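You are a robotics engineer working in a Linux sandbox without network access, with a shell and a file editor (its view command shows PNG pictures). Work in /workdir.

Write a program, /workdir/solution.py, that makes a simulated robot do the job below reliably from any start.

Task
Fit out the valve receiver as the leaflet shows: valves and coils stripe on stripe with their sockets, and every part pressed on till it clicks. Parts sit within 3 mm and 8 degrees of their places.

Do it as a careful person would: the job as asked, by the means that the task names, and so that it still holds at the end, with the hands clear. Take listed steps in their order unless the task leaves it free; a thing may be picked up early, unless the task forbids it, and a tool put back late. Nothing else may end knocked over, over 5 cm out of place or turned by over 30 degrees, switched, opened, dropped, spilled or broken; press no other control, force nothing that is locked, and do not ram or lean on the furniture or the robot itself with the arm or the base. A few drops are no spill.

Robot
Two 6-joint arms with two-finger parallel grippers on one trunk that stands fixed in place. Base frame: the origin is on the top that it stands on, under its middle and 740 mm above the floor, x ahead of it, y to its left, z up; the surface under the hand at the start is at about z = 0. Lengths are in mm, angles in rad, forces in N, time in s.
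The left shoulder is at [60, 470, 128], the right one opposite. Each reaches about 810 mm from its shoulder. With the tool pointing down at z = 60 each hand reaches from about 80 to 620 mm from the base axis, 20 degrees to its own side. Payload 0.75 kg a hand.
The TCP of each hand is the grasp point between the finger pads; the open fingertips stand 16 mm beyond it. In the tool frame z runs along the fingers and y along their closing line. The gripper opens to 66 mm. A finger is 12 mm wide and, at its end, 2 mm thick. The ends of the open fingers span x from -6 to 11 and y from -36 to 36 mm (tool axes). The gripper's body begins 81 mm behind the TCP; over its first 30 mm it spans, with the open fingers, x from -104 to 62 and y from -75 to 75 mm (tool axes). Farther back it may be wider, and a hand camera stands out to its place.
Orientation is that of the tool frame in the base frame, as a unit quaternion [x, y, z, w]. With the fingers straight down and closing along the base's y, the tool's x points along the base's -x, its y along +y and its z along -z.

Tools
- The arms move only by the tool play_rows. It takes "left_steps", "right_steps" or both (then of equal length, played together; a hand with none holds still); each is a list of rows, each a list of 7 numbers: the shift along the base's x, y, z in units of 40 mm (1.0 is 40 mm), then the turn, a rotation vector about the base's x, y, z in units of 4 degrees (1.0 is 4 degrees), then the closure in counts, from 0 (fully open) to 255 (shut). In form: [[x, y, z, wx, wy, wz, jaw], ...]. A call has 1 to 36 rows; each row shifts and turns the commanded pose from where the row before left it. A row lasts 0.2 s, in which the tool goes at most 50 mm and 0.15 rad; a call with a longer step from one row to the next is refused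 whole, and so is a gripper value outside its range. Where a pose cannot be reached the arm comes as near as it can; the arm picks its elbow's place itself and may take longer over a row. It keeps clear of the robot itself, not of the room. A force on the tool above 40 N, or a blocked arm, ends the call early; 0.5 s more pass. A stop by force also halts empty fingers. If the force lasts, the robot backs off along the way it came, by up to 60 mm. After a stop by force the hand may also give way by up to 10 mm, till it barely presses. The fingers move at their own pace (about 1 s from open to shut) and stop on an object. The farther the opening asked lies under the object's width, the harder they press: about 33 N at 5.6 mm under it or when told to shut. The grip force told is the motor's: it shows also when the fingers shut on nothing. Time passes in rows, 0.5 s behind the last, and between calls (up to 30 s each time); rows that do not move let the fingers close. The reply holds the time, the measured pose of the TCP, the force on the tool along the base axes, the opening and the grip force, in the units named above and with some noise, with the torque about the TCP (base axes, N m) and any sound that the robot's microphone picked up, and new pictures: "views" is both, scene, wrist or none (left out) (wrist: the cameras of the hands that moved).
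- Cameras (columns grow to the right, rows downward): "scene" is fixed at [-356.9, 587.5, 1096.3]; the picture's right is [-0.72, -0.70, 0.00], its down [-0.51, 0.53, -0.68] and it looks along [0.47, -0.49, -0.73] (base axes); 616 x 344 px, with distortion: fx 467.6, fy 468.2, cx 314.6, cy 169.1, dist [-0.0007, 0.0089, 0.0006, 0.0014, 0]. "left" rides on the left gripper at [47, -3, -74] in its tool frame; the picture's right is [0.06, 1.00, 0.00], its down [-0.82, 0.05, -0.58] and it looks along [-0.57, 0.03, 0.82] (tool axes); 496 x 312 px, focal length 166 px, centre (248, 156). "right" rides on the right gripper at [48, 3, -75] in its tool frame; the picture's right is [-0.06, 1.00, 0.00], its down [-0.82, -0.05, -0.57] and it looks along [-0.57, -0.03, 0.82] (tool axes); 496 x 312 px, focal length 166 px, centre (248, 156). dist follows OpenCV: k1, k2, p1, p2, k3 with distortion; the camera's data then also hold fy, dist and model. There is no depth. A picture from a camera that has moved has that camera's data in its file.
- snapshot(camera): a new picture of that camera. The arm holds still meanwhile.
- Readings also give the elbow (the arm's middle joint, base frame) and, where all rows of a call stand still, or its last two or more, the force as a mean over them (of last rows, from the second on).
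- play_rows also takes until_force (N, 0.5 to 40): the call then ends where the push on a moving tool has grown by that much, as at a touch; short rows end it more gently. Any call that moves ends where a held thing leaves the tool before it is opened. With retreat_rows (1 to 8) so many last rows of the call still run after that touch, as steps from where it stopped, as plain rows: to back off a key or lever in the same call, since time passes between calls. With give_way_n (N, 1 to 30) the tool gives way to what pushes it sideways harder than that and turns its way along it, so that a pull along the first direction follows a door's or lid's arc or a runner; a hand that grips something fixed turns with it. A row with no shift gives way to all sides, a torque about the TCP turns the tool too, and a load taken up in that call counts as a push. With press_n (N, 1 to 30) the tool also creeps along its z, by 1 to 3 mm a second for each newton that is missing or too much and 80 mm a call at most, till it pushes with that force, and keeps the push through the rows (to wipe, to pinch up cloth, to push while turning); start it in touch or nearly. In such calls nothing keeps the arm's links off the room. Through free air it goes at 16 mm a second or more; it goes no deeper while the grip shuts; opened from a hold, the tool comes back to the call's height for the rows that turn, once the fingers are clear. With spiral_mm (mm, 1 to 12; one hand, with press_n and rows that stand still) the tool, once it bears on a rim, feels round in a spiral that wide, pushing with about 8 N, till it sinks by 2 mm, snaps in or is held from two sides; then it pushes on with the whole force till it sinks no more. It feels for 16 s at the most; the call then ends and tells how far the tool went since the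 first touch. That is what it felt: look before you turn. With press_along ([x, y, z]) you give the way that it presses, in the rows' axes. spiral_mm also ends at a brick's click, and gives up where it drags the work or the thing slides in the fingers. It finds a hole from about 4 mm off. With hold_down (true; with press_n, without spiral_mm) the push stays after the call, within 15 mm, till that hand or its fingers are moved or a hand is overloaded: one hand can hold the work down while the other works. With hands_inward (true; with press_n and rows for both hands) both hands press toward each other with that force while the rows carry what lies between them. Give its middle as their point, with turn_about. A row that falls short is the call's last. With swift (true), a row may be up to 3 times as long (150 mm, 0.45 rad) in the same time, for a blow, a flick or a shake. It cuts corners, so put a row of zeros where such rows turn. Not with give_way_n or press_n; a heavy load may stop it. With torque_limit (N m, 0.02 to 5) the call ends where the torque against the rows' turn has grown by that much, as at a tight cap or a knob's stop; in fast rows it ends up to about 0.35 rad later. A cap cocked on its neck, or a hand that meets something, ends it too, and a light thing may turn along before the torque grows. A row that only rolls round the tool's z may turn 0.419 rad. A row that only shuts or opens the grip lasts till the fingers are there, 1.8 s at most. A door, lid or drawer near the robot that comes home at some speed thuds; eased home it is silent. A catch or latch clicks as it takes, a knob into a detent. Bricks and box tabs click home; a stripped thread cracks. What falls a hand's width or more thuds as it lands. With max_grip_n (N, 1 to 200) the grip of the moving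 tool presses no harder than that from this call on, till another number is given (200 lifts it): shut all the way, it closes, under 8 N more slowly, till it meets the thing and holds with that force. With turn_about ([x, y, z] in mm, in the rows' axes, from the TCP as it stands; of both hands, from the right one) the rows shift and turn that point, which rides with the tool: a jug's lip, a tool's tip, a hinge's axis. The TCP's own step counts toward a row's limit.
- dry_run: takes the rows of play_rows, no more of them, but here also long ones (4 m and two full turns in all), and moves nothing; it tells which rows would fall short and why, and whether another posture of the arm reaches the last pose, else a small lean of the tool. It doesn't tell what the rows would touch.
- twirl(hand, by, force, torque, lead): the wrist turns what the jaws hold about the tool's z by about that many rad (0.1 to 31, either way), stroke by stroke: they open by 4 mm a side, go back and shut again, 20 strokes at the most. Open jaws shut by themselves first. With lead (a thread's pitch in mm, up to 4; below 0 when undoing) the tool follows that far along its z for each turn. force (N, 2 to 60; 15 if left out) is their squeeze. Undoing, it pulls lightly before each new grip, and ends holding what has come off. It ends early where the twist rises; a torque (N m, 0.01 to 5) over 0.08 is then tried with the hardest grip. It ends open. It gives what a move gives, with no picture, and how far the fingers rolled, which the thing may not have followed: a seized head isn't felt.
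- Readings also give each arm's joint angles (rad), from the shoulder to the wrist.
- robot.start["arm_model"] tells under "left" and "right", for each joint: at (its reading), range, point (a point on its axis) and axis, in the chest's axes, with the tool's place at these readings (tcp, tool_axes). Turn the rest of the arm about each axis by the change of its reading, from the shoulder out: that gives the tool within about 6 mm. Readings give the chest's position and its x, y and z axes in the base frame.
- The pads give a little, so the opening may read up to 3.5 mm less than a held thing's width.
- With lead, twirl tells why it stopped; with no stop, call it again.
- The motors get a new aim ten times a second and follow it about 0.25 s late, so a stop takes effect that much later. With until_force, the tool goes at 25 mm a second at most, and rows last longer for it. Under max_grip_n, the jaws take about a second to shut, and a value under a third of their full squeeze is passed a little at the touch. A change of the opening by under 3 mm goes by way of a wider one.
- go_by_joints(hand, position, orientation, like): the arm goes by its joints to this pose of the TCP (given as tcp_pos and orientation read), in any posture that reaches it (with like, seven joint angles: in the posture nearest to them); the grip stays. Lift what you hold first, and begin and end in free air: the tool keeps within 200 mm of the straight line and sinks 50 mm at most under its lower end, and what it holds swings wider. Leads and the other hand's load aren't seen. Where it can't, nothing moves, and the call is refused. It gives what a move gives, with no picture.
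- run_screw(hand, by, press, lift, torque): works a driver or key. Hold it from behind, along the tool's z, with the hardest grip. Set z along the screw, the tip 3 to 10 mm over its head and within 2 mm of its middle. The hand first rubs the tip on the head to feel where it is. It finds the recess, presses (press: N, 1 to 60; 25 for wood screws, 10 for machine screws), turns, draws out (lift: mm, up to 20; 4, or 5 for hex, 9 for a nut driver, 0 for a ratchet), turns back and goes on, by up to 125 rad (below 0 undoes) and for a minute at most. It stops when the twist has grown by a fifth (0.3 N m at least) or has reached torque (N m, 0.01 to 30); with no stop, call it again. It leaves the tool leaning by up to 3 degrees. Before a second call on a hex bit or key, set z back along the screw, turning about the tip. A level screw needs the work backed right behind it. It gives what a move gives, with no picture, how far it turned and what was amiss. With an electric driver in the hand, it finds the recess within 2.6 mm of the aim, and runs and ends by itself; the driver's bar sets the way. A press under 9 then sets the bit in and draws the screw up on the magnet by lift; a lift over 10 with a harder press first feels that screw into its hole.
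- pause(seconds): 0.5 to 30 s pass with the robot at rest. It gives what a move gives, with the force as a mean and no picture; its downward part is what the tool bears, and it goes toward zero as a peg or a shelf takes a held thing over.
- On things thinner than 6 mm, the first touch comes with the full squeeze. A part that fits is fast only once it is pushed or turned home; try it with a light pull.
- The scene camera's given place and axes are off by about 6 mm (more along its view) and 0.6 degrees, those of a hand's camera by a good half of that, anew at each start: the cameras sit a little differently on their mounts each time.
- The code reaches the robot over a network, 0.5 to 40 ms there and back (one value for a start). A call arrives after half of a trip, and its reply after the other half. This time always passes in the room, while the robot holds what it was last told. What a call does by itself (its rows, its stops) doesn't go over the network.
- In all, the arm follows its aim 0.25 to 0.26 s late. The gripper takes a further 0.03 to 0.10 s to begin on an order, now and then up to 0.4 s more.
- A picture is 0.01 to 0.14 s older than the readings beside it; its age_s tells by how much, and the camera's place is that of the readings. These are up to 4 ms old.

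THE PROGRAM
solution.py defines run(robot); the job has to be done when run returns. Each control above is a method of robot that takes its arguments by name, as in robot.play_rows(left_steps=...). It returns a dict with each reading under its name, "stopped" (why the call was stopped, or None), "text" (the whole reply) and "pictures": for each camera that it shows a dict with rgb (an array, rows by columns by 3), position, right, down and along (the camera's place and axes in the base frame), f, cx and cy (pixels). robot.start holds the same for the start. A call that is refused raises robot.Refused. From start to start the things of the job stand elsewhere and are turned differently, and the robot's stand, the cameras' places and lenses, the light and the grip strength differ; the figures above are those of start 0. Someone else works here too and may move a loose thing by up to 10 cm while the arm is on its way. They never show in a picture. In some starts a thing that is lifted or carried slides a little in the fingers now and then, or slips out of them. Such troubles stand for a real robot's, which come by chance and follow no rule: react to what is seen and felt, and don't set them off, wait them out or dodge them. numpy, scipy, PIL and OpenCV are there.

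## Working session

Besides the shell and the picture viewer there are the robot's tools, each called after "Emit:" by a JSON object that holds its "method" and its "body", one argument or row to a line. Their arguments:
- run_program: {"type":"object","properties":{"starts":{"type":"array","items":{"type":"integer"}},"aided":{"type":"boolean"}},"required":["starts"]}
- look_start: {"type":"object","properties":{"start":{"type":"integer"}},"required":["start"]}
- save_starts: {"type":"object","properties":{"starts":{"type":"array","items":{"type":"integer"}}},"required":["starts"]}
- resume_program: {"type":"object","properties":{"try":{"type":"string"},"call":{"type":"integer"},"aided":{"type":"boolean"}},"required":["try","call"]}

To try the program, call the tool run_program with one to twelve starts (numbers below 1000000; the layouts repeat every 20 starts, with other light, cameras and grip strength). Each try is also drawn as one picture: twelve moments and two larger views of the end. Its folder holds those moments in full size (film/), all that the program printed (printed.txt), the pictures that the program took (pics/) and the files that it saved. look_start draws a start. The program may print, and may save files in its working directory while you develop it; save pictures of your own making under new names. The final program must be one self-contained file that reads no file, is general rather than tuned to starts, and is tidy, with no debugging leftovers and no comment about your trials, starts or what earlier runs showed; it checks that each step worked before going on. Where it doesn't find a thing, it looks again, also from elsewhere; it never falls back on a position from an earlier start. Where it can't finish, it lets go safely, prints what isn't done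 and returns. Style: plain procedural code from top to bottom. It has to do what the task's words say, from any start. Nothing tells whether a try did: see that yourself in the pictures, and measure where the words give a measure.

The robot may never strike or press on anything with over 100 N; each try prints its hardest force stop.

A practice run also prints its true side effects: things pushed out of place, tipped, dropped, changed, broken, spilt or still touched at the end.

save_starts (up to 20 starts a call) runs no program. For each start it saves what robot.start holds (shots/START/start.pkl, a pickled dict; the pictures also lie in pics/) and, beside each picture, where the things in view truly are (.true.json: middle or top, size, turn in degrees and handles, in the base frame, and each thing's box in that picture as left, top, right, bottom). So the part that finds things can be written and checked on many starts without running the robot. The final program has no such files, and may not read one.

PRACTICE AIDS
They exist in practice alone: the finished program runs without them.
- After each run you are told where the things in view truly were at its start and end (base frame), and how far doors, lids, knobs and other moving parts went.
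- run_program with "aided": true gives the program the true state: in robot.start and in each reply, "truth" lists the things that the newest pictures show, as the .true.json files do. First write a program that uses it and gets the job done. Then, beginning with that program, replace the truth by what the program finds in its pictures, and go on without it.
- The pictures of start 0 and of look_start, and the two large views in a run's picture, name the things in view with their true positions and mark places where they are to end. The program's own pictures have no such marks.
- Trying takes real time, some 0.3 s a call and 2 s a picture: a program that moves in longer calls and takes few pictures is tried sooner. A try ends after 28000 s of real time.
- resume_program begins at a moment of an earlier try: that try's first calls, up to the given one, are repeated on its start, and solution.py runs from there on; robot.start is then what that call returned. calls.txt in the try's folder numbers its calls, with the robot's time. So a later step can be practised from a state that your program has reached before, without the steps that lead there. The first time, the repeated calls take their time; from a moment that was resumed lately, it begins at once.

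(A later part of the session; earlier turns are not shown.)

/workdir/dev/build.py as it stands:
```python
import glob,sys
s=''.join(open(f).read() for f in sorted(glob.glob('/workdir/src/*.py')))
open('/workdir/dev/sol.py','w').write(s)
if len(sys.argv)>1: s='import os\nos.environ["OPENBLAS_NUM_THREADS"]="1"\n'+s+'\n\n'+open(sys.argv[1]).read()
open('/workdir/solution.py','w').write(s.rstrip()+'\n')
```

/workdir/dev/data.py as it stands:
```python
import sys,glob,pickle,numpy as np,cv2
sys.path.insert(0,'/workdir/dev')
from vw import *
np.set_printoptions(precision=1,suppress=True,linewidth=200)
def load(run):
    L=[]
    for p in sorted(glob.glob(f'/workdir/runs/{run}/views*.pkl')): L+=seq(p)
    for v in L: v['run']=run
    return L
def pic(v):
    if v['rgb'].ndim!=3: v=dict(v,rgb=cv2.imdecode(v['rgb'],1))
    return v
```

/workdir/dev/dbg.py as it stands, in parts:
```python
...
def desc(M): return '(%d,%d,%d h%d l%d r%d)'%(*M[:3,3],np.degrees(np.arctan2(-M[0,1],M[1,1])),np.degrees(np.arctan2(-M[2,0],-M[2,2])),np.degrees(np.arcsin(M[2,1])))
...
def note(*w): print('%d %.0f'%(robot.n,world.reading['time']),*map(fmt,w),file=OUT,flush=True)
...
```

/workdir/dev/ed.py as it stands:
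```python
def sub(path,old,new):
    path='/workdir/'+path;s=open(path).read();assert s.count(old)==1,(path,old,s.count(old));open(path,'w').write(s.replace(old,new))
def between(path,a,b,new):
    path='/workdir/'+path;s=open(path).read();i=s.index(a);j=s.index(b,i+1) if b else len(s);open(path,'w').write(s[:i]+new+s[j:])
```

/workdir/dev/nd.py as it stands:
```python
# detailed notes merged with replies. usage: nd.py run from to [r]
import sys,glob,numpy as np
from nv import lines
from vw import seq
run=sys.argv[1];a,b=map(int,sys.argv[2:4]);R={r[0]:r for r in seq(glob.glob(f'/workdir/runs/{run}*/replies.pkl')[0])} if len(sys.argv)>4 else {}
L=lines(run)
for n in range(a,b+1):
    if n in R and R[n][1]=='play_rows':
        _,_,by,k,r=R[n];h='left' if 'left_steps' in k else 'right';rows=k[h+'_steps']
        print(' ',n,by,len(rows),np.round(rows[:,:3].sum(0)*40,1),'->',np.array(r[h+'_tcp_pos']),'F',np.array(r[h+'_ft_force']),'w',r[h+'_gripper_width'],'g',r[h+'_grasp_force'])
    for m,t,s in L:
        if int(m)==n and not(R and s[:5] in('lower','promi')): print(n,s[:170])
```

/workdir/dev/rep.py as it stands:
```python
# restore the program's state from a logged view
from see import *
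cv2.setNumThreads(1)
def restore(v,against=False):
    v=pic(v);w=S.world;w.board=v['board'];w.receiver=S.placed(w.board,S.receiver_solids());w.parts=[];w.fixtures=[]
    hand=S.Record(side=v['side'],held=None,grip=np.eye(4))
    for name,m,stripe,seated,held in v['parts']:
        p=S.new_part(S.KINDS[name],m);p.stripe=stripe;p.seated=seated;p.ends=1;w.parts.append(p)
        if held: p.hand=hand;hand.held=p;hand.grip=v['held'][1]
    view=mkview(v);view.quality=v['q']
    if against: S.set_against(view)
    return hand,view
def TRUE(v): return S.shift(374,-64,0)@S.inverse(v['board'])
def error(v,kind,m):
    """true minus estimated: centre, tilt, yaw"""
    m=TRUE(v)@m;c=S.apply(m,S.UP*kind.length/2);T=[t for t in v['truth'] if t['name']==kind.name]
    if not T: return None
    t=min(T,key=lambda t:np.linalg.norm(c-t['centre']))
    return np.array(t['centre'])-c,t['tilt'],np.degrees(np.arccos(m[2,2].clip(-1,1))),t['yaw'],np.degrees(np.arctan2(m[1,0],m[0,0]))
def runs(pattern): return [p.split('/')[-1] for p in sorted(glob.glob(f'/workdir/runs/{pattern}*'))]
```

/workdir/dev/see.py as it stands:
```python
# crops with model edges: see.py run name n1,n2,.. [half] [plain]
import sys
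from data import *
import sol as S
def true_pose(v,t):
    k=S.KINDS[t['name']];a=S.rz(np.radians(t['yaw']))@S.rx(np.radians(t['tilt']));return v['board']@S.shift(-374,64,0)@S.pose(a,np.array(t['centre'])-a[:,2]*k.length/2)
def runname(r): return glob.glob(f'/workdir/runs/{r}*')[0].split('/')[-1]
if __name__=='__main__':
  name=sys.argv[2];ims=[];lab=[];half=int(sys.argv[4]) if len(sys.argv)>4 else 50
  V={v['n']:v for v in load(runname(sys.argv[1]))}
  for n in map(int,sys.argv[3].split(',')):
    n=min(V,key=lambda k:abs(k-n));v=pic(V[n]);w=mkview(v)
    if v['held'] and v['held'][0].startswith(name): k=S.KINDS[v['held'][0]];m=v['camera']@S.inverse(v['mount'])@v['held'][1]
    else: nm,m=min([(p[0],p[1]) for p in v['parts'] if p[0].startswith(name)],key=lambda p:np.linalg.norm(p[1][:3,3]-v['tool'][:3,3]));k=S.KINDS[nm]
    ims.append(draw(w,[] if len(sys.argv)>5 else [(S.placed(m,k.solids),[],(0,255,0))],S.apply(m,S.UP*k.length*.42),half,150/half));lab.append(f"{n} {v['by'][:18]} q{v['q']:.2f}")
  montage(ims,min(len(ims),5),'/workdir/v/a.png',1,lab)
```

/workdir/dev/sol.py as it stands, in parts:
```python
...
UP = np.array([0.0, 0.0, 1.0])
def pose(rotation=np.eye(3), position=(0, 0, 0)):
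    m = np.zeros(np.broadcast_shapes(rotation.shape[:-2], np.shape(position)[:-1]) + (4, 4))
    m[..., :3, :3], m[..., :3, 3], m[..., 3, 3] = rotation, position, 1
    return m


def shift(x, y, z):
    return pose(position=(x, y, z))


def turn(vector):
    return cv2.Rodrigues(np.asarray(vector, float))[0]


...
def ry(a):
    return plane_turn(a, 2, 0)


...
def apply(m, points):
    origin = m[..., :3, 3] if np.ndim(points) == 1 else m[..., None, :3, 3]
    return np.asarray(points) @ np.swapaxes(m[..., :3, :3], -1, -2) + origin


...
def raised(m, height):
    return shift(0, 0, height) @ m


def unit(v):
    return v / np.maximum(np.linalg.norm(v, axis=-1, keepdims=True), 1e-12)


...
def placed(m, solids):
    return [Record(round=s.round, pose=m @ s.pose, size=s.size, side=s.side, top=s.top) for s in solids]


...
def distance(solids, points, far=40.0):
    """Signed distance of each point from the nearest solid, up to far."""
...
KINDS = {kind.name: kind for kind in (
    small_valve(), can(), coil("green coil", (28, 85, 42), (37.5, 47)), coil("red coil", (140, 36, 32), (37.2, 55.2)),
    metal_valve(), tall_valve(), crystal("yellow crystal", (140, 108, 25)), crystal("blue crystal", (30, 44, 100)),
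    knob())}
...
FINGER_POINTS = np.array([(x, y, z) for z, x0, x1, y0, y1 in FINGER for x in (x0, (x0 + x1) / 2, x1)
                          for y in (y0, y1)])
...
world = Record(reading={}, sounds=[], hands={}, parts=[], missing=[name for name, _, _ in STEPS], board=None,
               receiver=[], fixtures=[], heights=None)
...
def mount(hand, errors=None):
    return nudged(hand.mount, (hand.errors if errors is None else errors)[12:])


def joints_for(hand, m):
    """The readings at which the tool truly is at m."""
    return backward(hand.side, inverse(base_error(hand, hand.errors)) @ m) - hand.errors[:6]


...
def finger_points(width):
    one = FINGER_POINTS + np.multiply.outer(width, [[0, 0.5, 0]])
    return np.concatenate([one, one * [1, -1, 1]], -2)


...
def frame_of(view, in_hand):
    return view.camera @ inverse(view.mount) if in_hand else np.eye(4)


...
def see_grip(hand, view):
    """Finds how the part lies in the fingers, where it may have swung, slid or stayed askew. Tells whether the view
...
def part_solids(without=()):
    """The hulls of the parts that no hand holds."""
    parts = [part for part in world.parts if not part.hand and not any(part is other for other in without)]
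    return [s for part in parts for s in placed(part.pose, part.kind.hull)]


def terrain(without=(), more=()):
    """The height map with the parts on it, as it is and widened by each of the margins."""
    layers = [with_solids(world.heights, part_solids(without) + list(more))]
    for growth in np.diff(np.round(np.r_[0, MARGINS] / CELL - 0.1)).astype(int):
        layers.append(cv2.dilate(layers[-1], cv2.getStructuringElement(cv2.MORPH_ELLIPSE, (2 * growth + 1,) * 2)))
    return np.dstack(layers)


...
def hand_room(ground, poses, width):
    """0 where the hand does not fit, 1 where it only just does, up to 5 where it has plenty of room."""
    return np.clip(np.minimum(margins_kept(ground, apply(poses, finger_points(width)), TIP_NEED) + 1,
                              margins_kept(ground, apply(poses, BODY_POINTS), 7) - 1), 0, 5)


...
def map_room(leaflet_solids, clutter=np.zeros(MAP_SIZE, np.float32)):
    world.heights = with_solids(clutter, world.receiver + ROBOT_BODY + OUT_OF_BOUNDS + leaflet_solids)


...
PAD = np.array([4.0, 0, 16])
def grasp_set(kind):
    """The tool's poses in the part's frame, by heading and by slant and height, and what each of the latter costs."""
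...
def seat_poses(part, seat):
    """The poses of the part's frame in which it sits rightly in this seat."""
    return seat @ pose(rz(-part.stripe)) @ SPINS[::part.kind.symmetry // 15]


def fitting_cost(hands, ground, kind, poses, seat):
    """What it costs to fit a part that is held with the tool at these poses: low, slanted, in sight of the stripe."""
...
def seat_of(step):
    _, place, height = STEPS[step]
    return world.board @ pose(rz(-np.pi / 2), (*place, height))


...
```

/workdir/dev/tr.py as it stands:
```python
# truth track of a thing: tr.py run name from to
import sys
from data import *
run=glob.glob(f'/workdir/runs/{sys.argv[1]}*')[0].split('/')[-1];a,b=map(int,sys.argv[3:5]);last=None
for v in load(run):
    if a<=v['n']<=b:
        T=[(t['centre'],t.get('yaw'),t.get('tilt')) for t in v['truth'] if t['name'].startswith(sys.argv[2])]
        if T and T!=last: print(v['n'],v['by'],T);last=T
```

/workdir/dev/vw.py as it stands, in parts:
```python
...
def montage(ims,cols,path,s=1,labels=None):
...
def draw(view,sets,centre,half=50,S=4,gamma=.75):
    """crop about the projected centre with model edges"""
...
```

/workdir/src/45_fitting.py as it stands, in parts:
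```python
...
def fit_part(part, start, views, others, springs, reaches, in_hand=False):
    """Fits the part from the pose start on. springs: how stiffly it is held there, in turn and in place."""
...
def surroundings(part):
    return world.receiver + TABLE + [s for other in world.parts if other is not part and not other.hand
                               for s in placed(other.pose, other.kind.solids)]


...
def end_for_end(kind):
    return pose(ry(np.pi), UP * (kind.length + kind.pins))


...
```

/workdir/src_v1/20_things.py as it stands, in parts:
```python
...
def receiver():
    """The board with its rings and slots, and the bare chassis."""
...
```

```bash
cd /workdir/dev; python3 nd.py 021_start63 307 362 | grep -vE "promise|share" | cut -c1-150 | head -75; python3 nd.py 021_start63 571 585 | grep -vE "promise|share" | cut -c1-150 | head -30
```

```text
307    true held [-0.5 -0.6 2.3] -76.00 2
307 grip 0.46 28.20 [23.1 0.3 61.4] [-0.36 -0.00 -0.93] stripe 2.02 -149.93
307 target 11.74 True [443.5 -43.5 61.0] [0.00 0.00 1.00]
309    true held [-1.0 -0.5 1.8] -99.00 1
309 grip 0.57 28.50 [23.0 0.2 61.6] [-0.36 -0.01 -0.93] stripe 0.82 -160.25
309 line up (443,-43,126 h25 l20 r0) True
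310 swoop [-0.2 -0.7 0.2] [-0.6 0.3 -0.0] 1.00
311 lower [-0.3 -0.5 10.9] 0.40
312 lower [-0.1 -0.1 6.3] -0.30
313 lower [0.1 -0.0 2.5] -0.40
314 push [-0.1 0.1 -2.2] [0.2 0.0 -0.2] 0.90 []
315 push [-1.2 -0.9 -2.4] [-0.1 0.1 -0.1] 1.40 []
316 !! play_rows None snap
316 push [-0.7 -0.7 -3.0] [-0.3 -0.0 0.7] -1.60 [snap]
317 !! play_rows None pop
317 opened [-2.8 -3.2 -2.2] [snap pop]
319 push [0.2 0.1 -0.1] [0.0 -0.2 0.0] 8.20 [snap pop]
320 push [0.2 -0.0 -0.1] [0.0 -0.1 0.1] 11.20 [snap pop]
321 push [0.2 -0.1 -0.2] [-0.0 -0.1 0.2] 14.30 [snap pop]
322 loose [-1.8 -1.3 -12.2] [-0.9 0.8 0.1] 4.30 [snap pop]
324 opened [-7.2 -5.3 -18.5] [snap pop]
326 push [0.1 -0.0 -0.1] [0.2 -0.0 0.1] 8.70 [snap pop]
327 push [0.1 -0.1 -0.1] [0.2 -0.1 0.2] 10.80 [snap pop]
328 push [0.1 -0.2 -0.0] [0.0 -0.0 0.1] 7.30 [snap pop]
329 push [0.1 -0.2 -0.1] [0.0 0.1 0.1] 15.70 [snap pop]
330 push [0.2 -0.2 -0.1] [-0.0 0.0 0.1] 17.50 [snap pop]
331 push [0.2 -0.3 -0.3] [-0.1 0.0 -0.0] 21.00 [snap pop]
333 opened [-6.3 -4.2 -18.5] [snap pop]
335 !! play_rows None pop
335 lift [0.4 -2.3 13.9] -1.70
337    true held [-0.4 0.5 0.4] -89.00 3
337 grip 0.56 28.00 [8.9 0.6 47.8] [-0.32 -0.01 -0.95] stripe 1.39 -159.91
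337 line up (437,-46,109 h25 l18 r0) False
338    true held [-0.9 0.0 1.0] -89.00 3
338 grip 0.54 28.00 [8.9 0.5 47.8] [-0.32 -0.01 -0.95] stripe 1.59 -159.79
338 target 19.09 False [486.2 -345.1 11.0] [0.00 0.00 1.00]
340    true held [-1.2 -0.2 0.8] -100.00 1
340 grip 0.48 28.00 [8.8 0.6 47.9] [-0.32 -0.01 -0.95] stripe 1.70 -159.65
340 line up (479,-347,59 h15 l18 r0) True
341 swoop [-0.2 0.1 7.5] [-0.2 0.2 0.2] 2.90
342 lower [0.1 -0.0 16.7] -0.10
343 lower [0.1 0.1 10.6] -0.70
344 lower [0.2 0.0 4.1] -0.50
345 lower [0.4 -0.1 1.0] -0.60
345 down [0.4 -0.1 1.0] [-0.1 0.2 0.1] -0.60
347 choice red coil 9.70 right (485,-345,90 h45 l22 r0) 63.22
349 seen [-0.6 -0.6 0.1] [0.0 -0.0 -0.0] stripe 1.71 -159.72 0.48
351 seen [1.1 0.5 -1.9] [0.4 -0.7 0.0] stripe 1.78 -159.90 0.48
351 pick open 65.00 pose [486.6 -345.3 9.2] [-0.01 -0.01 1.00]
352 swoop [4.6 3.0 12.7] [-0.1 -0.9 0.4] 2.10
353 swoop [-0.2 -0.7 4.9] [0.2 -0.2 -0.1] 2.80
354 lower [-0.5 -0.9 0.0] 0.10
355 shut 29.80 expected 30
356 lift [-4.2 -1.3 6.3] -7.40
358    true held [-0.3 1.0 1.8] -102.00 3
358 grip 0.47 29.80 [25.7 0.2 75.6] [-0.36 -0.00 -0.93] stripe 0.61 -160.40
358 target 12.40 True [443.5 -43.5 61.0] [0.00 0.00 1.00]
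360    true held [-0.4 -0.9 2.2] -90.00 1
360 grip 0.51 29.80 [25.7 0.4 75.2] [-0.35 -0.01 -0.94] stripe 0.33 69.00
361    true held [-1.1 0.5 1.8] -90.00 0
361 grip 0.50 29.80 [25.8 0.3 75.3] [-0.35 -0.00 -0.94] stripe 0.26 72.00
361 target 18.41 False [382.6 -282.0 11.0] [0.00 0.00 1.00]
571    true held [0.5 0.4 2.7] 119.00 0
571 grip 0.64 29.90 [14.9 -0.3 30.2] [-0.53 0.01 -0.85] stripe 1.53 118.69
571 target 3.62 True [378.5 -152.1 61.0] [0.00 0.00 1.00]
573    true held [-1.1 -0.4 1.3] -90.00 2
573 grip 0.45 29.90 [15.8 -0.1 28.7] [-0.55 0.00 -0.83] stripe 1.74 118.81
573 line up (375,-152,93 h16 l33 r0) True
574 swoop [0.5 0.1 7.0] [0.2 0.0 -0.3] 1.70
575 lower [0.2 0.3 15.8] 0.10
576 lower [0.5 0.4 11.5] 3.30
577 lower [0.1 -0.1 6.6] -0.40
578 !! play_rows None snap
578 lower [0.5 0.3 -0.1] 4.10
579 !! play_rows None pop
580 opened [0.6 0.4 -0.1] [snap pop]
581 !! play_rows None snap
582 opened [0.6 0.4 -0.0] [snap pop snap]
585 left [3.6 -2.1 -3.5] [-1.6 -1.3 -0.0]
585 STEP 8 yellow crystal
585 choice yellow crystal 20.04 right (534,-273,27 h138 l7 r-5) 31.19
```

```bash
cd /workdir/runs; cat 017*/notes.txt 021*/notes.txt | grep '!!' | cut -d' ' -f4- | sed 's/row [0-9]*/row/' | sort | uniq -c | sort -rn | head -20; ls 021_start63 | head; grep -n -E "^ *31[5-8]" 021_start63/calls.txt | cut -c1-400 | head; for r in 017* 021*; do echo -n "$r: "; grep -E '!!|STEP' $r/notes.txt | awk '{ if ($3=="STEP") printf " |"; else printf " %s", substr($NF,1,1)}'; echo; done
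```

```text
    141 play_rows None snap
     27 play_rows None pop
     17 play_rows stopped in row (right hand): the held thing left the tool; the commanded pose is now the measured one None
      5 play_rows stopped in row (right hand): the held thing left the tool; the commanded pose is now the measured one snap
      4 play_rows stopped in row (right hand): the force on the tool passed its limit at 40 N (the readings are from after the stop); the commanded pose is now the measured one None
      1 play_rows stopped in row (right hand): the held thing left the tool; the commanded pose is now the measured one thud, thud
      1 play_rows stopped in row (right hand): the held thing left the tool; the commanded pose is now the measured one thud
      1 play_rows stopped in row (right hand): the force on the tool passed its limit at 48 N (the readings are from after the stop); the commanded pose is now the measured one None
      1 play_rows stopped in row (right hand): the arm was blocked; the commanded pose is now the measured one None
      1 play_rows stopped in row (right hand): the arm was blocked (upper arm on something outside); the commanded pose is now the measured one None
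      1 play_rows stopped in row (left hand): the held thing left the tool; the commanded pose is now the measured one None
calls.txt
film
film.png
notes.txt
pics
printed.txt
replies.pkl
solution.py
views0.pkl
views1.pkl
315:315 627.0 s play_rows
316:316 629.0 s play_rows
317:317 630.1 s play_rows
318:318 631.2 s play_rows
017_start40:  | s | s | s | s | s | s | s | s | s | s | s | s
017_start41:  | s | s | s | s | s p p | s | s | s | N s p s N p s N p s p s p s | | s | s
017_start42:  | s | s | s | s | s p p s | s | | s | s | s N p s p s | s | s
017_start43:  | s | s | s | s | N N N N N N N | N | p | t |
017_start44:  | s | s | s | s | N s | N N N p s | s p | | s N p s p s p s N p N s p N N s p s N p s N p s p
017_start45:  | s | s | s | s | s | s | s | N s | s | s | s | s
021_start46:  | s | s | s | s | s | s | s | s p s | s | s | s | s
021_start47:  | s | s | s | s | s | s | s | s | s | s | s | s
021_start48:  | s | s | s | s | s | s | N | s | s | s | s | s
021_start49:  | s | s | s | s | s | s | s | s | s | | s | s
021_start50:  | s | s | s | s | t s | s | s | | s | s | s | s
021_start63:  | s | s | s | s | s p p s | s | s | s p s | s | s | s | s
```

```bash
cd /workdir/dev; python3 nd.py 021_start63 313 320 r | cut -c1-260 | head -30; python3 tr.py 021_start63 "red coil" 225 400 | head -20;  python3 tr.py 021_start49 "green coil" 340 400 | head -20; python3 tr.py 021_start63 "green coil" 0 420 | head
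```

```text
  313 lower 3 [ 0.  0. -5.] -> [433.2 -14.4 127.6] F [ 8.3 11.5  0.6] w 28.5 g 32.7
  314 rock 7 [-1.5 -1.3 -6.4] -> [433.1 -14.6 125.4] F [6.2 9.3 1.9] w 28.5 g 33.4
314 push [-0.1 0.1 -2.2] [0.2 0.0 -0.2] 0.90 []
  315 rock 7 [-1.5 -1.4 -6.4] -> [432.  -15.3 125.1] F [4.9 7.6 2.4] w 28.5 g 33.4
315 push [-1.2 -0.9 -2.4] [-0.1 0.1 -0.1] 1.40 []
  316 rock 7 [-1.  -1.  -6.4] -> [432.4 -14.9 124.5] F [ 0.3 -1.5 -0.6] w 28.5 g 33.1
316 !! play_rows None snap
316 push [-0.7 -0.7 -3.0] [-0.3 -0.0 0.7] -1.60 [snap]
  317 set_opening 2 [0. 0. 0.] -> [431.2 -17.  123. ] F [-2.9 -1.3  0.7] w 36.1 g 0.0
317 !! play_rows None pop
317 opened [-2.8 -3.2 -2.2] [snap pop]
  318 set_opening 2 [0. 0. 0.] -> [429.7 -16.2 122.4] F [-3.2 -3.8  0.9] w 27.9 g 32.8
  319 rock 7 [-1.5 -1.3 -6.4] -> [429.7 -16.2 122.3] F [-0.3  0.9  9.2] w 27.9 g 33.0
319 push [0.2 0.1 -0.1] [0.0 -0.2 0.0] 8.20 [snap pop]
  320 rock 7 [-1.6 -1.4 -6.4] -> [429.8 -16.3 122.3] F [ 1.5  1.8 12.2] w 27.9 g 32.8
320 push [0.2 -0.0 -0.1] [0.0 -0.1 0.1] 11.20 [snap pop]
225 leave_seated/press_home [([480.0, -251.0, 52.0], 157.0, 1)]
251 check_grip/pick_up [([497.0, -245.0, 169.0], 158.0, 4)]
253 check_grip/put_down [([365.0, -318.0, 97.0], 114.0, 1)]
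263 still_there/move_part [([388.0, -398.0, 16.0], -137.0, 89)]
286 check_grip/pick_up [([391.0, -398.0, 103.0], -140.0, 88)]
288 check_grip/put_down [([369.0, -321.0, 88.0], -75.0, 2)]
298 still_there/move_part [([367.0, -316.0, 51.0], -76.0, 0)]
307 check_grip/pick_up [([370.0, -316.0, 119.0], -76.0, 2)]
309 check_grip/press_home [([430.0, -11.0, 132.0], -99.0, 1)]
337 check_grip/press_home [([439.0, -7.0, 159.0], -89.0, 3)]
340 check_grip/put_down [([469.0, -317.0, 94.0], -100.0, 1)]
349 still_there/move_part [([471.0, -315.0, 51.0], -101.0, 0)]
358 check_grip/pick_up [([474.0, -314.0, 117.0], -102.0, 3)]
360 check_grip/press_home [([431.0, -12.0, 129.0], -90.0, 1)]
361 check_grip/carry_on [([430.0, -11.0, 129.0], -90.0, 0)]
363 check_grip/put_down [([369.0, -254.0, 99.0], -102.0, 1)]
374 still_there/move_part [([368.0, -250.0, 51.0], -102.0, 0)]
391 check_grip/pick_up [([369.0, -249.0, 138.0], -102.0, 1)]
393 check_grip/press_home [([430.0, -10.0, 126.0], -89.0, 0)]
349 leave_seated/press_home [([402.0, -263.0, 25.0], -27.0, 89)]
374 check_grip/pick_up [([405.0, -262.0, 182.0], -28.0, 89)]
376 check_grip/put_down [([381.0, -309.0, 91.0], -45.0, 25)]
386 still_there/move_part [([385.0, -390.0, 16.0], 97.0, 89)]
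3 meet_receiver/<genexpr> [([327.0, -324.0, 25.0], 29.0, 89)]
251 check_grip/pick_up [([308.0, -335.0, 24.0], 16.0, 91)]
307 check_grip/pick_up [([308.0, -335.0, 24.0], 15.0, 91)]
337 check_grip/press_home [([307.0, -336.0, 24.0], -64.0, 91)]
349 still_there/move_part [([307.0, -336.0, 24.0], -65.0, 91)]
358 check_grip/pick_up [([307.0, -336.0, 24.0], -67.0, 91)]
```

```bash
cd /workdir/dev; cat > tr2.py <<'E'
# seated parts' true z over time
from rep import *
for run in sum([runs(p) for p in sys.argv[1:]],[]):
    last={};out=[]
    for v in load(run):
        for t in v['truth']:
            c=t.get('centre')
            if t['name'] in S.KINDS and 300<c[0]<440 and -170<c[1]<60 and 70<c[2]<119 and not (v['held'] and v['held'][0]==t['name']):
                key=(t['name'][:7],round(c[1]/30))
                if key in last and last[key]!=c[2]: out.append(f"{v['n']}:{key[0]}{c[1]:.0f} {last[key]:.0f}>{c[2]:.0f}")
                last[key]=c[2]
    print(run,out[:14])
E
python3 tr2.py 021 017 | cut -c1-330; python3 - <<'E'
import sys;sys.path.insert(0,'/workdir/dev')
from rep import *
v=[v for v in load('021_start63') if v['n']==337][0];print([t for t in v['truth'] if t['name']=='screening can'][0])
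E
```

```text
021_start46 []
021_start47 []
021_start48 []
021_start49 []
021_start50 []
021_start63 ['337:screeni-76 106>107']
017_start40 []
017_start41 ['713:yellow -80 82>81']
017_start42 []
017_start43 ['251:small v53 102>107', '251:screeni53 106>111', '253:small v45 107>102', '253:screeni45 111>106', '276:small v45 102>108', '276:small v-83 102>112', '276:screeni45 106>112', '276:screeni-83 106>116', '278:small v-92 112>102', '278:screeni-92 116>106', '280:small v45 108>105', '280:small v-83 102>108', '280:screeni
017_start44 ['345:red coi-12 102>101', '430:green c-10 85>84', '1122:yellow -81 81>82', '1277:yellow -81 82>81']
017_start45 []
{'name': 'screening can', 'centre': [432.0, 52.0, 106.0], 'size': [42.0, 42.0, 93.0], 'yaw': -134.0, 'tilt': 0, 'foot_top_z': [59.0, 152.0]}
```

```bash
cd /workdir
cd dev; cat > t_red.py <<'E'
from rep import *
import sol
V=load('021_start63');v=[v for v in V if v['n']==int(sys.argv[1])][0];step=int(sys.argv[2])
hand,view=restore(v);S.map_room([])
H={}
for side in('left','right'):
    e=[w for w in V if w['side']==side][-1]['errors'];H[side]=S.Record(side=side,errors=e)
S.world.hands=H;part=hand.held;k=part.kind;part.stripe=0;g=S.terrain();G=S.grasp_set(k);seat=S.seat_of(step)
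poses=S.seat_poses(part,seat)[0]@G.poses;c=S.fitting_cost(list(H.values()),g,k,poses,seat)
solids=S.part_solids()+S.world.receiver[2:4]
dense=lambda w:np.vstack([S.finger_points(w)[:-6]*(1-t)+S.finger_points(w)[6:]*t for t in(0,.33,.66)])
def fine(w):
    P=S.FINGER_POINTS.reshape(9,6,3);P=np.vstack([P[:-1]*(1-t)+P[1:]*t for t in(0,.25,.5,.75)]).reshape(-1,3)+[0,w/2,0];return np.vstack([P,P*[1,-1,1]])
for i in np.argsort(c.ravel())[:14]:
    h,a,b=np.unravel_index(i,c.shape);m=poses[a,b];q=S.joints_for(list(H.values())[h],S.raised(m,45))
    print('lr'[h],S.desc(m),'hold',G.height[b],'slant',G.slant[b],'cost %.1f'%c[h,a,b],'room',[int(S.hand_room(g,m,w)) for w in(30,36,46)],'gap',[round(S.distance(solids,S.apply(m,fine(w))).min(),1) for w in(30,36,46)],'elbow %.2f'%q[2])
E
python3 t_red.py 309 4 | sed 's/np.float64//g'; python3 t_red.py 573 7| sed 's/np.float64//g' | head -9
```

```text
Traceback (most recent call last):
  File "/workdir/dev/t_red.py", line 16, in <module>
    print('lr'[h],S.desc(m),'hold',G.height[b],'slant',G.slant[b],'cost %.1f'%c[h,a,b],'room',[int(S.hand_room(g,m,w)) for w in(30,36,46)],'gap',[round(S.distance(solids,S.apply(m,fine(w))).min(),1) for w in(30,36,46)],'elbow %.2f'%q[2])
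                  ^^^^^^
AttributeError: module 'sol' has no attribute 'desc'
Traceback (most recent call last):
  File "/workdir/dev/t_red.py", line 16, in <module>
    print('lr'[h],S.desc(m),'hold',G.height[b],'slant',G.slant[b],'cost %.1f'%c[h,a,b],'room',[int(S.hand_room(g,m,w)) for w in(30,36,46)],'gap',[round(S.distance(solids,S.apply(m,fine(w))).min(),1) for w in(30,36,46)],'elbow %.2f'%q[2])
                  ^^^^^^
AttributeError: module 'sol' has no attribute 'desc'
```

```bash
cd /workdir/dev; cat >> rep.py <<'E'
def desc(M): return '(%d,%d,%d h%d l%d r%d)'%(*M[:3,3],np.degrees(np.arctan2(-M[0,1],M[1,1])),np.degrees(np.arctan2(-M[2,0],-M[2,2])),np.degrees(np.arcsin(M[2,1])))
E
sed -i 's/S.desc/desc/' t_red.py; python3 t_red.py 309 4 | sed 's/np.float64//g'; python3 t_red.py 573 7| sed 's/np.float64//g' | head -9
```

```text
l (438,-43,105 h0 l62 r0) hold 37 slant 62 cost 8.6 room [4, 4, 3] gap [(14.7), (12.0), (7.6)] elbow 1.18
r (438,-43,105 h0 l62 r0) hold 37 slant 62 cost 8.6 room [4, 4, 3] gap [(14.7), (12.0), (7.6)] elbow 1.34
r (440,-43,124 h0 l32 r0) hold 52 slant 32 cost 8.7 room [4, 3, 2] gap [(9.7), (6.9), (2.2)] elbow 0.89
r (439,-43,123 h0 l42 r0) hold 52 slant 42 cost 9.4 room [3, 3, 2] gap [(10.2), (7.5), (3.0)] elbow 1.07
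r (440,-43,138 h0 l32 r0) hold 66 slant 32 cost 9.4 room [4, 4, 3] gap [(14.4), (11.7), (7.1)] elbow 0.84
r (438,-43,92 h0 l52 r0) hold 23 slant 52 cost 9.4 room [3, 3, 2] gap [(11.7), (9.3), (5.3)] elbow 1.27
l (438,-43,92 h0 l52 r0) hold 23 slant 52 cost 9.5 room [3, 3, 2] gap [(11.7), (9.3), (5.3)] elbow 1.10
r (439,-43,108 h0 l42 r0) hold 37 slant 42 cost 9.6 room [3, 2, 1] gap [(6.9), (4.4), (0.6)] elbow 1.11
l (439,-43,123 h0 l42 r0) hold 52 slant 42 cost 9.7 room [3, 3, 2] gap [(10.2), (7.5), (3.0)] elbow 0.87
l (439,-43,108 h0 l42 r0) hold 37 slant 42 cost 9.8 room [3, 2, 1] gap [(6.9), (4.4), (0.6)] elbow 0.92
r (438,-43,121 h0 l52 r0) hold 52 slant 52 cost 10.4 room [4, 3, 2] gap [(12.1), (9.5), (5.3)] elbow 1.21
l (438,-43,120 h0 l62 r0) hold 52 slant 62 cost 10.4 room [4, 4, 3] gap [(14.7), (12.0), (7.6)] elbow 1.16
r (438,-43,120 h0 l62 r0) hold 52 slant 62 cost 10.4 room [4, 4, 3] gap [(14.7), (12.0), (7.6)] elbow 1.32
r (442,-43,126 h15 l22 r0) hold 52 slant 22 cost 10.4 room [2, 2, 0] gap [(5.8), (3.6), (-0.2)] elbow 0.80
r (375,-152,94 h15 l32 r0) hold 22.0 slant 32.0 cost 2.8 room [4, 4, 4] gap [(17.5), (14.8), (10.1)] elbow 1.80
r (375,-152,118 h15 l32 r0) hold 46.0 slant 32.0 cost 4.9 room [4, 4, 4] gap [(17.6), (16.9), (15.6)] elbow 1.75
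r (376,-153,94 h30 l32 r0) hold 22.0 slant 32.0 cost 5.3 room [4, 4, 3] gap [(10.7), (8.7), (5.8)] elbow 1.87
r (374,-152,117 h0 l42 r0) hold 46.0 slant 42.0 cost 5.8 room [5, 4, 4] gap [(20.1), (17.4), (12.8)] elbow 1.77
r (377,-152,134 h0 l22 r0) hold 60.0 slant 22.0 cost 5.9 room [5, 4, 4] gap [(20.3), (17.5), (12.9)] elbow 1.50
r (374,-153,117 h15 l42 r0) hold 46.0 slant 42.0 cost 6.0 room [4, 4, 4] gap [(17.1), (16.3), (15.0)] elbow 1.89
r (377,-152,134 h15 l22 r0) hold 60.0 slant 22.0 cost 6.1 room [5, 5, 4] gap [(18.4), (17.7), (16.3)] elbow 1.57
r (377,-152,120 h15 l22 r0) hold 46.0 slant 22.0 cost 6.4 room [4, 4, 3] gap [(17.8), (16.4), (12.8)] elbow 1.61
r (375,-152,132 h0 l32 r0) hold 60.0 slant 32.0 cost 6.5 room [5, 4, 4] gap [(21.1), (18.5), (13.9)] elbow 1.63
```

```bash
cd /workdir/dev; python3 nd.py 021_start63 251 263 r | grep -vE "promise" | cut -c1-170 | head -40; python3 nd.py 021_start49 363 386 | cut -c1-170 | head -40
```

```text
251    true held [-3.3 -0.9 -0.2] 158.00 4
251 share 0.64 0.46
251 grip 0.44 30.70 [8.0 5.1 80.2] [-0.08 -0.06 -1.00] stripe 0.00 107.00
251 target 18.89 False [383.2 -348.0 11.0] [0.00 0.00 1.00]
  252 travel 8 [-127.2  -72.4  -92.6] -> [ 367.  -317.6  135.8] F [1.  0.2 1.3] w 30.6 g 33.0
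253    true held [-1.1 -0.1 1.9] 114.00 1
253 share 0.58 0.58
253 grip 0.47 30.60 [8.4 4.9 81.0] [-0.09 -0.06 -0.99] stripe 0.00 117.00
253 line up (383,-347,92 h30 l5 r-3) True
  254 swoop 7 [  2.    1.  -19.9] -> [ 369.1 -316.8  115.3] F [1.  0.2 2.5] w 30.6 g 32.9
254 swoop [0.2 -0.2 7.3] [-0.1 -0.1 -0.0] 2.50
  255 lower 3 [ 0.  0. -6.] -> [ 369.1 -316.8  109.4] F [0.3 1.  2.1] w 30.6 g 32.7
  256 lower 3 [ 0.  0. -6.] -> [ 369.3 -316.6  103.3] F [ 1.3 -0.3  3.2] w 30.6 g 33.1
  257 lower 3 [ 0.  0. -6.] -> [ 369.2 -316.7   97.2] F [0.6 0.  2.4] w 30.6 g 33.1
  258 lower 3 [ 0.   0.  -3.6] -> [ 369.1 -316.5   93.7] F [0.3 0.7 1.2] w 30.6 g 33.3
258 down [0.2 0.4 1.0] [0.0 -0.0 0.0] -1.30
  259 set_opening 2 [0. 0. 0.] -> [ 369.1 -316.5   93.2] F [0.1 0.2 3. ] w 65.1 g 0.2
  260 rise 2 [ 2.6  4.6 58.5] -> [ 370.  -315.5  140.5] F [-1.1 -0.3 -3.8] w 65.1 g 0.0
260 choice red coil 9.33 right (385,-348,74 h165 l32 r0) 48.03
  261 travel 32 [ 33.  -11.  -25.2] -> [ 402.5 -324.9  122.4] F [-6.6 -1.3 -1.8] w 65.1 g 0.0
  262 travel 8 [ 8.  -2.8 -0.4] -> [ 410.7 -327.8  122. ] F [-6.1 -2.2 -1.2] w 65.1 g 0.1
263 seen [0.0 0.0 0.0] [0.0 0.0 0.0] stripe 0.00 117.00 1.00
263 LOST red coil [383.2 -348.0 51.0]
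363 picked [[green coil [394.7 -270.6 23.6] 0.72 0.33]]
363 choice green coil 17.64 right (383,-298,33 h62 l43 r15) 61.76
365 promise 0.33
365 seen [0.0 0.0 0.0] [0.0 0.0 0.0] stripe 0.00 357.00 0.33
367 promise 0.38
367 seen [1.6 1.9 -0.2] [0.0 -0.0 -1.3] stripe 0.00 356.00 0.39
367 pick open 62.00 pose [414.6 -233.1 22.7] [-0.48 -0.88 0.02]
368 swoop [-1.6 1.6 8.1] [-0.1 -0.0 0.5] 2.50
369 swoop [0.2 -0.1 3.5] [0.3 -0.0 0.1] 2.70
370 lower [0.3 -0.4 0.9] -0.20
371 shut 28.70 expected 30
372 lift [-3.6 -1.3 11.4] -6.80
374    true held [-0.3 -1.6 2.8] -28.00 89
374 share 0.54 0.43
374 grip 0.49 28.70 [-13.3 -0.2 75.2] [0.33 -0.00 -0.94] stripe 0.00 356.00
374 target 10.10 False [360.8 -323.9 11.0] [0.00 0.00 1.00]
376    true held [11.8 7.7 4.2] -45.00 25
376 share 0.59 0.59
376 grip 0.53 28.70 [-12.2 -0.1 74.2] [0.33 -0.00 -0.95] stripe 0.00 356.00
376 line up (371,-317,85 h29 l-19 r0) True
377 swoop [3.1 2.2 10.6] [-0.1 -0.2 0.1] 2.10
378 swoop [-0.9 0.1 3.4] [-0.1 -0.1 0.2] 3.10
379 lower [-1.0 -0.1 13.8] -0.40
380 lower [-0.4 0.2 7.5] -1.70
381 lower [-0.1 0.5 1.7] -1.30
382 lower [-0.7 0.3 0.2] 5.30
382 down [-0.7 0.3 0.2] [-0.0 -0.2 0.2] 5.30
384 choice green coil 1.62 right (360,-324,47 h59 l22 r0) 20.22
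386 promise -0.08
386 seen [0.0 0.0 0.0] [0.0 0.0 0.0] stripe 0.00 356.00 0.39
386 LOST green coil [360.8 -323.9 51.0]
```

```bash
cd /workdir/dev; cat > t_grip.py <<'E'
# in-hand fits against the truth: t_grip.py runs...
from rep import *
R=[];ims=[];lab=[]
for run in sum([runs(p) for p in sys.argv[1:]],[]):
    for v in load(run):
        if not v['held']: continue
        hand,view=restore(v);k=hand.held.kind
        shows=S.see_grip(hand,view);m=S.frame_of(view,True)@hand.grip;e=error(v,k,m)
        if e is None or np.linalg.norm(e[0])>60: continue
        R.append((np.linalg.norm(e[0]),abs(e[1]-e[2])))
        if R[-1][0]>6 or R[-1][1]>6:
            print(run[-2:],v['n'],k.name,v['by'][11:],'q%.2f'%v['q'],shows,e[0],e[1],round(e[2]))
            ims.append(draw(view,[(S.placed(m,k.solids),[],(0,255,0))],S.apply(m,S.UP*k.length*.4),60,2));lab.append(f"{run[-2:]} {v['n']}")
R=np.array(R);print(len(R),np.percentile(R,[50,90,98],axis=0).T)
if ims: montage(ims[:18],6,'/workdir/v/a.png',1,lab)
E
time python3 t_grip.py 021 | head -30
```

```text
49 374 green coil pick_up q0.49 True [ 4.   0.7 14.3] 89 65
49 376 green coil put_down q0.53 True [12.1  7.8  2.9] 25 1
49 540 yellow crystal press_home q0.40 True [-0.7 -0.5  2.4] 3 28
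49 541 yellow crystal carry_on q0.43 True [-0.6  0.1  1.6] 3 28
49 544 yellow crystal put_down q0.00 True [-1.6  1.4  0.5] 64 90
50 337 red coil pick_up q0.00 True [-0.6  2.1 16.5] 92 65
50 633 yellow crystal pick_up q0.25 True [-0.2  0.8  0.2] 89 103
50 635 yellow crystal put_down q0.43 True [-0.6  0.2 -0.4] 75 89
63 481 tall valve pick_up q0.58 True [-1.2  0.7  1.3] 101 94
252 [[ 1.5  2.9  4.6]
 [ 0.6  1.6 23.7]]
real	0m31.315s
user	0m31.149s
sys	0m0.106s
```

View /workdir/v/a.png

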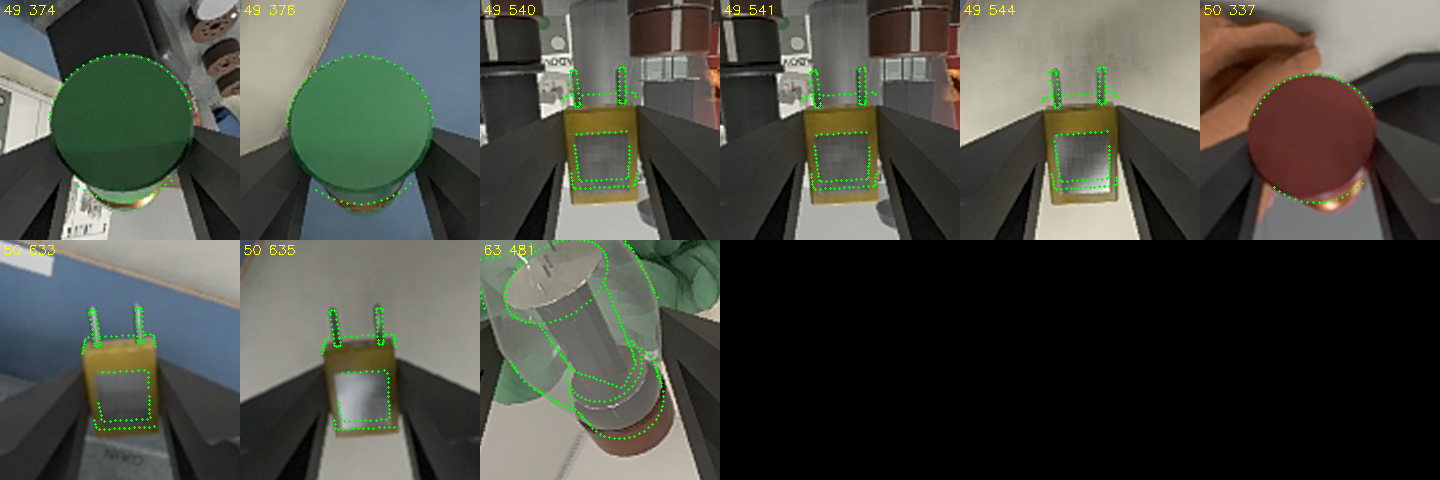

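```bash
cd /workdir/dev; python3 nd.py 021_start49 526 541 | grep -vE "lower|swoop"| cut -c1-170 | head -20; python3 nd.py 021_start50 622 636 | grep -vE "lower|swoop"| cut -c1-170 | head -16; cd ../runs; grep -H share 017*/notes.txt 021*/notes.txt | awk '$4!=$5 {print substr($1,10,2), substr($1,23), $4, $5}' | tr '\n' ';'
```

```text
526 promise 0.66
526 left [-0.8 -0.4 0.1] [-0.1 -0.0 -0.0]
526 STEP 8 yellow crystal
526 choice yellow crystal 9.15 right (163,-105,17 h-126 l-19 r-2) 17.56
528 promise 0.66
528 seen [0.1 -0.1 -0.9] [-1.9 -1.6 0.1] stripe 0.00 0.00 0.80
530 promise 0.73
530 seen [0.2 0.1 -0.0] [0.0 -0.0 -0.5] stripe 0.00 0.00 0.80
530 pick open 40.71 pose [175.7 -82.1 4.8] [-0.39 -0.92 -0.00]
534 shut 19.30 expected 20
535 lift [-1.1 -6.1 7.5] -7.20
537    true held [-2.3 -2.1 0.8] -38.00 90
537 share 0.41 0.41
537 grip 0.52 19.30 [21.0 -0.3 20.9] [-0.95 -0.00 -0.31] stripe 0.00 0.00
537 target 4.61 True [305.9 -87.5 61.7] [0.00 0.00 1.00]
540    true held [0.5 -0.2 3.5] 89.00 3
540 share 0.48 0.32
540 grip 0.40 19.40 [20.6 0.0 11.8] [-0.98 0.00 0.18] stripe 0.00 0.00
540 line up (290,-87,79 h0 l100 r0) False
541    true held [-0.3 0.4 1.7] 89.00 3
622 promise 0.55
622 seen [1.8 0.7 5.1] [-0.1 -0.5 -0.0] stripe -0.72 268.00 1.00
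622 STEP 8 yellow crystal
622 choice yellow crystal 15.52 right (251,31,26 h19 l-9 r2) 23.67
624 promise 0.77
624 seen [0.1 0.1 -1.2] [-1.9 -2.1 -0.0] stripe 0.00 0.00 1.37
626 promise 0.92
626 seen [0.0 0.0 -0.0] [-0.0 0.0 0.3] stripe 0.00 0.00 1.37
626 pick open 54.71 pose [222.0 28.2 13.8] [1.00 0.09 -0.00]
630 shut 19.60 expected 20
631 lift [-1.7 -6.5 4.2] -4.70
633    true held [0.8 1.1 0.9] 111.00 89
633 share 0.47 0.32
633 grip 0.25 19.60 [25.4 -0.1 10.4] [-0.99 0.00 0.11] stripe 0.00 0.00
633 target 18.21 False [197.7 -325.7 4.8] [-0.71 0.71 0.00]
635    true held [-0.8 0.3 1.0] -134.00 75
40 368 0.27 0.18;40 380 0.33 0.24;40 767 0.50 0.35;41 159 0.69 0.51;41 185 0.58 0.29;41 187 0.67 0.50;42 161 0.69 0.33;42 281 0.62 0.49;42 719 0.59 0.31;43 321 0.24 0.14;43 322 0.23 0.15;43 871 0.24 0.18;43 878 0.25 0.19;43 880 0.24 0.18;43 881 0.24 0.18;43 883 0.25 0.19;43 884 0.24 0.18;44 67 0.39 0.21;44 69 0.72 0.38;44 130 0.51 0.40;44 377 0.27 0.11;44 379 0.19 0.13;45 199 0.73 0.51;45 226 0.56 0.46;45 535 0.67 0.45;47 92 0.61 0.49;48 388 0.63 0.51;49 239 0.47 0.23;49 374 0.54 0.43;49 540 0.48 0.32;50 337 0.60 0.39;50 633 0.47 0.32;63 251 0.64 0.46;63 481 0.39 0.23;63 483 0.50 0.39;
```

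```bash
cd /workdir/dev; cat > /tmp/e.py <<'E'
import sys;sys.path.insert(0,'/workdir/dev')
from ed import *
between('src/45_fitting.py','def fit_grip','    note("share"','''def swing_shows(hand, view):
    """Whether the view tells how far the held part has swung: not on a crystal's face, nor on a part seen end on."""
    kind = hand.held.kind
    sight_line = unit(apply(hand.grip, UP * kind.length / 2) - view.mount[:3, 3])
    return kind.turn_step < 90 and (abs(sight_line @ hand.grip[:3, 2]) < 0.96 or kind.length < kind.widest)


def fit_grip(hand, start, view):
    """The held part's pose in the tool's frame, fitted from start on, and the share of its edges that the view shows.
    What the view tells little of is held more stiffly."""
    give = 0.02 if hand.held.kind.turn_step < 90 else 6
    springs = (2000, 30 if swing_shows(hand, view) else 6e4, 600, give, 0.3, give)
    m, shares = fit_part(hand.held, start, [view], surroundings(hand.held), springs, (8, 6, 4, 3, 2, 1.5), True)
    return m, shares[0]


def see_grip(hand, view):
    """Finds how the part lies in the fingers, where it may have swung, slid or stayed askew. Tells whether the view
    shows it."""
    part, fits = hand.held, []
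    across = unit(np.cross(hand.grip[:3, 2], [0, 1, 0]))
    for swing, slip, skew in ((0, 0, 0), (0, 7, 0), (0, -7, 0), (0.25, 0, 0), (-0.25, 0, 0), (0, 0, 0.25),
                              (0, 0, -0.25), (0, 14, 0), (0, -14, 0), (0.5, 0, 0), (-0.5, 0, 0)):
        start = shift(*PAD) @ pose(ry(swing) @ turn(skew * across)) @ shift(*-PAD) @ hand.grip @ shift(0, 0, -slip)
        if not swing or swing_shows(hand, view):
            fits.append(fit_grip(hand, start, view))
        if fits[0][1] > 0.58:
            break
    else:
        if part.kind.turn_step == 90:
            fits.append(fit_grip(hand, hand.grip @ end_for_end(part.kind), view))
    m, share = max(fits, key=lambda fit: fit[1] + (0.05 if part.kind.turn_step < 90 else 0.12) * (fit is fits[0]))
''')
E
python3 /tmp/e.py; cd ..; python3 dev/build.py dev/dbg.py; cd dev; cat > /tmp/t.py <<'E'
import sys;sys.path.insert(0,'/workdir/dev')
from rep import *
for run in runs('021')+runs('017'):
    for v in load(run):
        if v['held'] and v['by'].endswith('pick_up'):
            k=S.KINDS[v['held'][0]];g=v['held'][1];c=abs(S.unit(S.apply(g,S.UP*k.length/2)-v['mount'][:3,3])@g[:3,2])
            if c>.93 and k.length>50: print(run[-2:],v['n'],k.name[:5],'%.3f'%c,'slant %.0f'%np.degrees(np.arctan2(-g[0,2],-g[2,2])),end='; ')
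E
python3 /tmp/t.py; echo; python3 t_grip.py 021 | head -30
```

```text
48 412 tall  0.999 slant -25; 49 374 green 0.962 slant -45; 50 337 red c 0.975 slant -45; 44 442 green 0.974 slant 138; 
49 376 green coil put_down q0.53 True [11.8  7.6  2.8] 25 1
49 541 yellow crystal carry_on q0.43 True [-0.6  0.1  1.6] 3 28
49 544 yellow crystal put_down q0.00 True [-1.6  1.4  0.5] 64 90
50 635 yellow crystal put_down q0.43 True [-0.6  0.2 -0.4] 75 89
63 481 tall valve pick_up q0.58 True [-1.2  0.7  1.3] 101 94
252 [[1.5 2.9 4.1]
 [0.6 1.5 5.1]]
```

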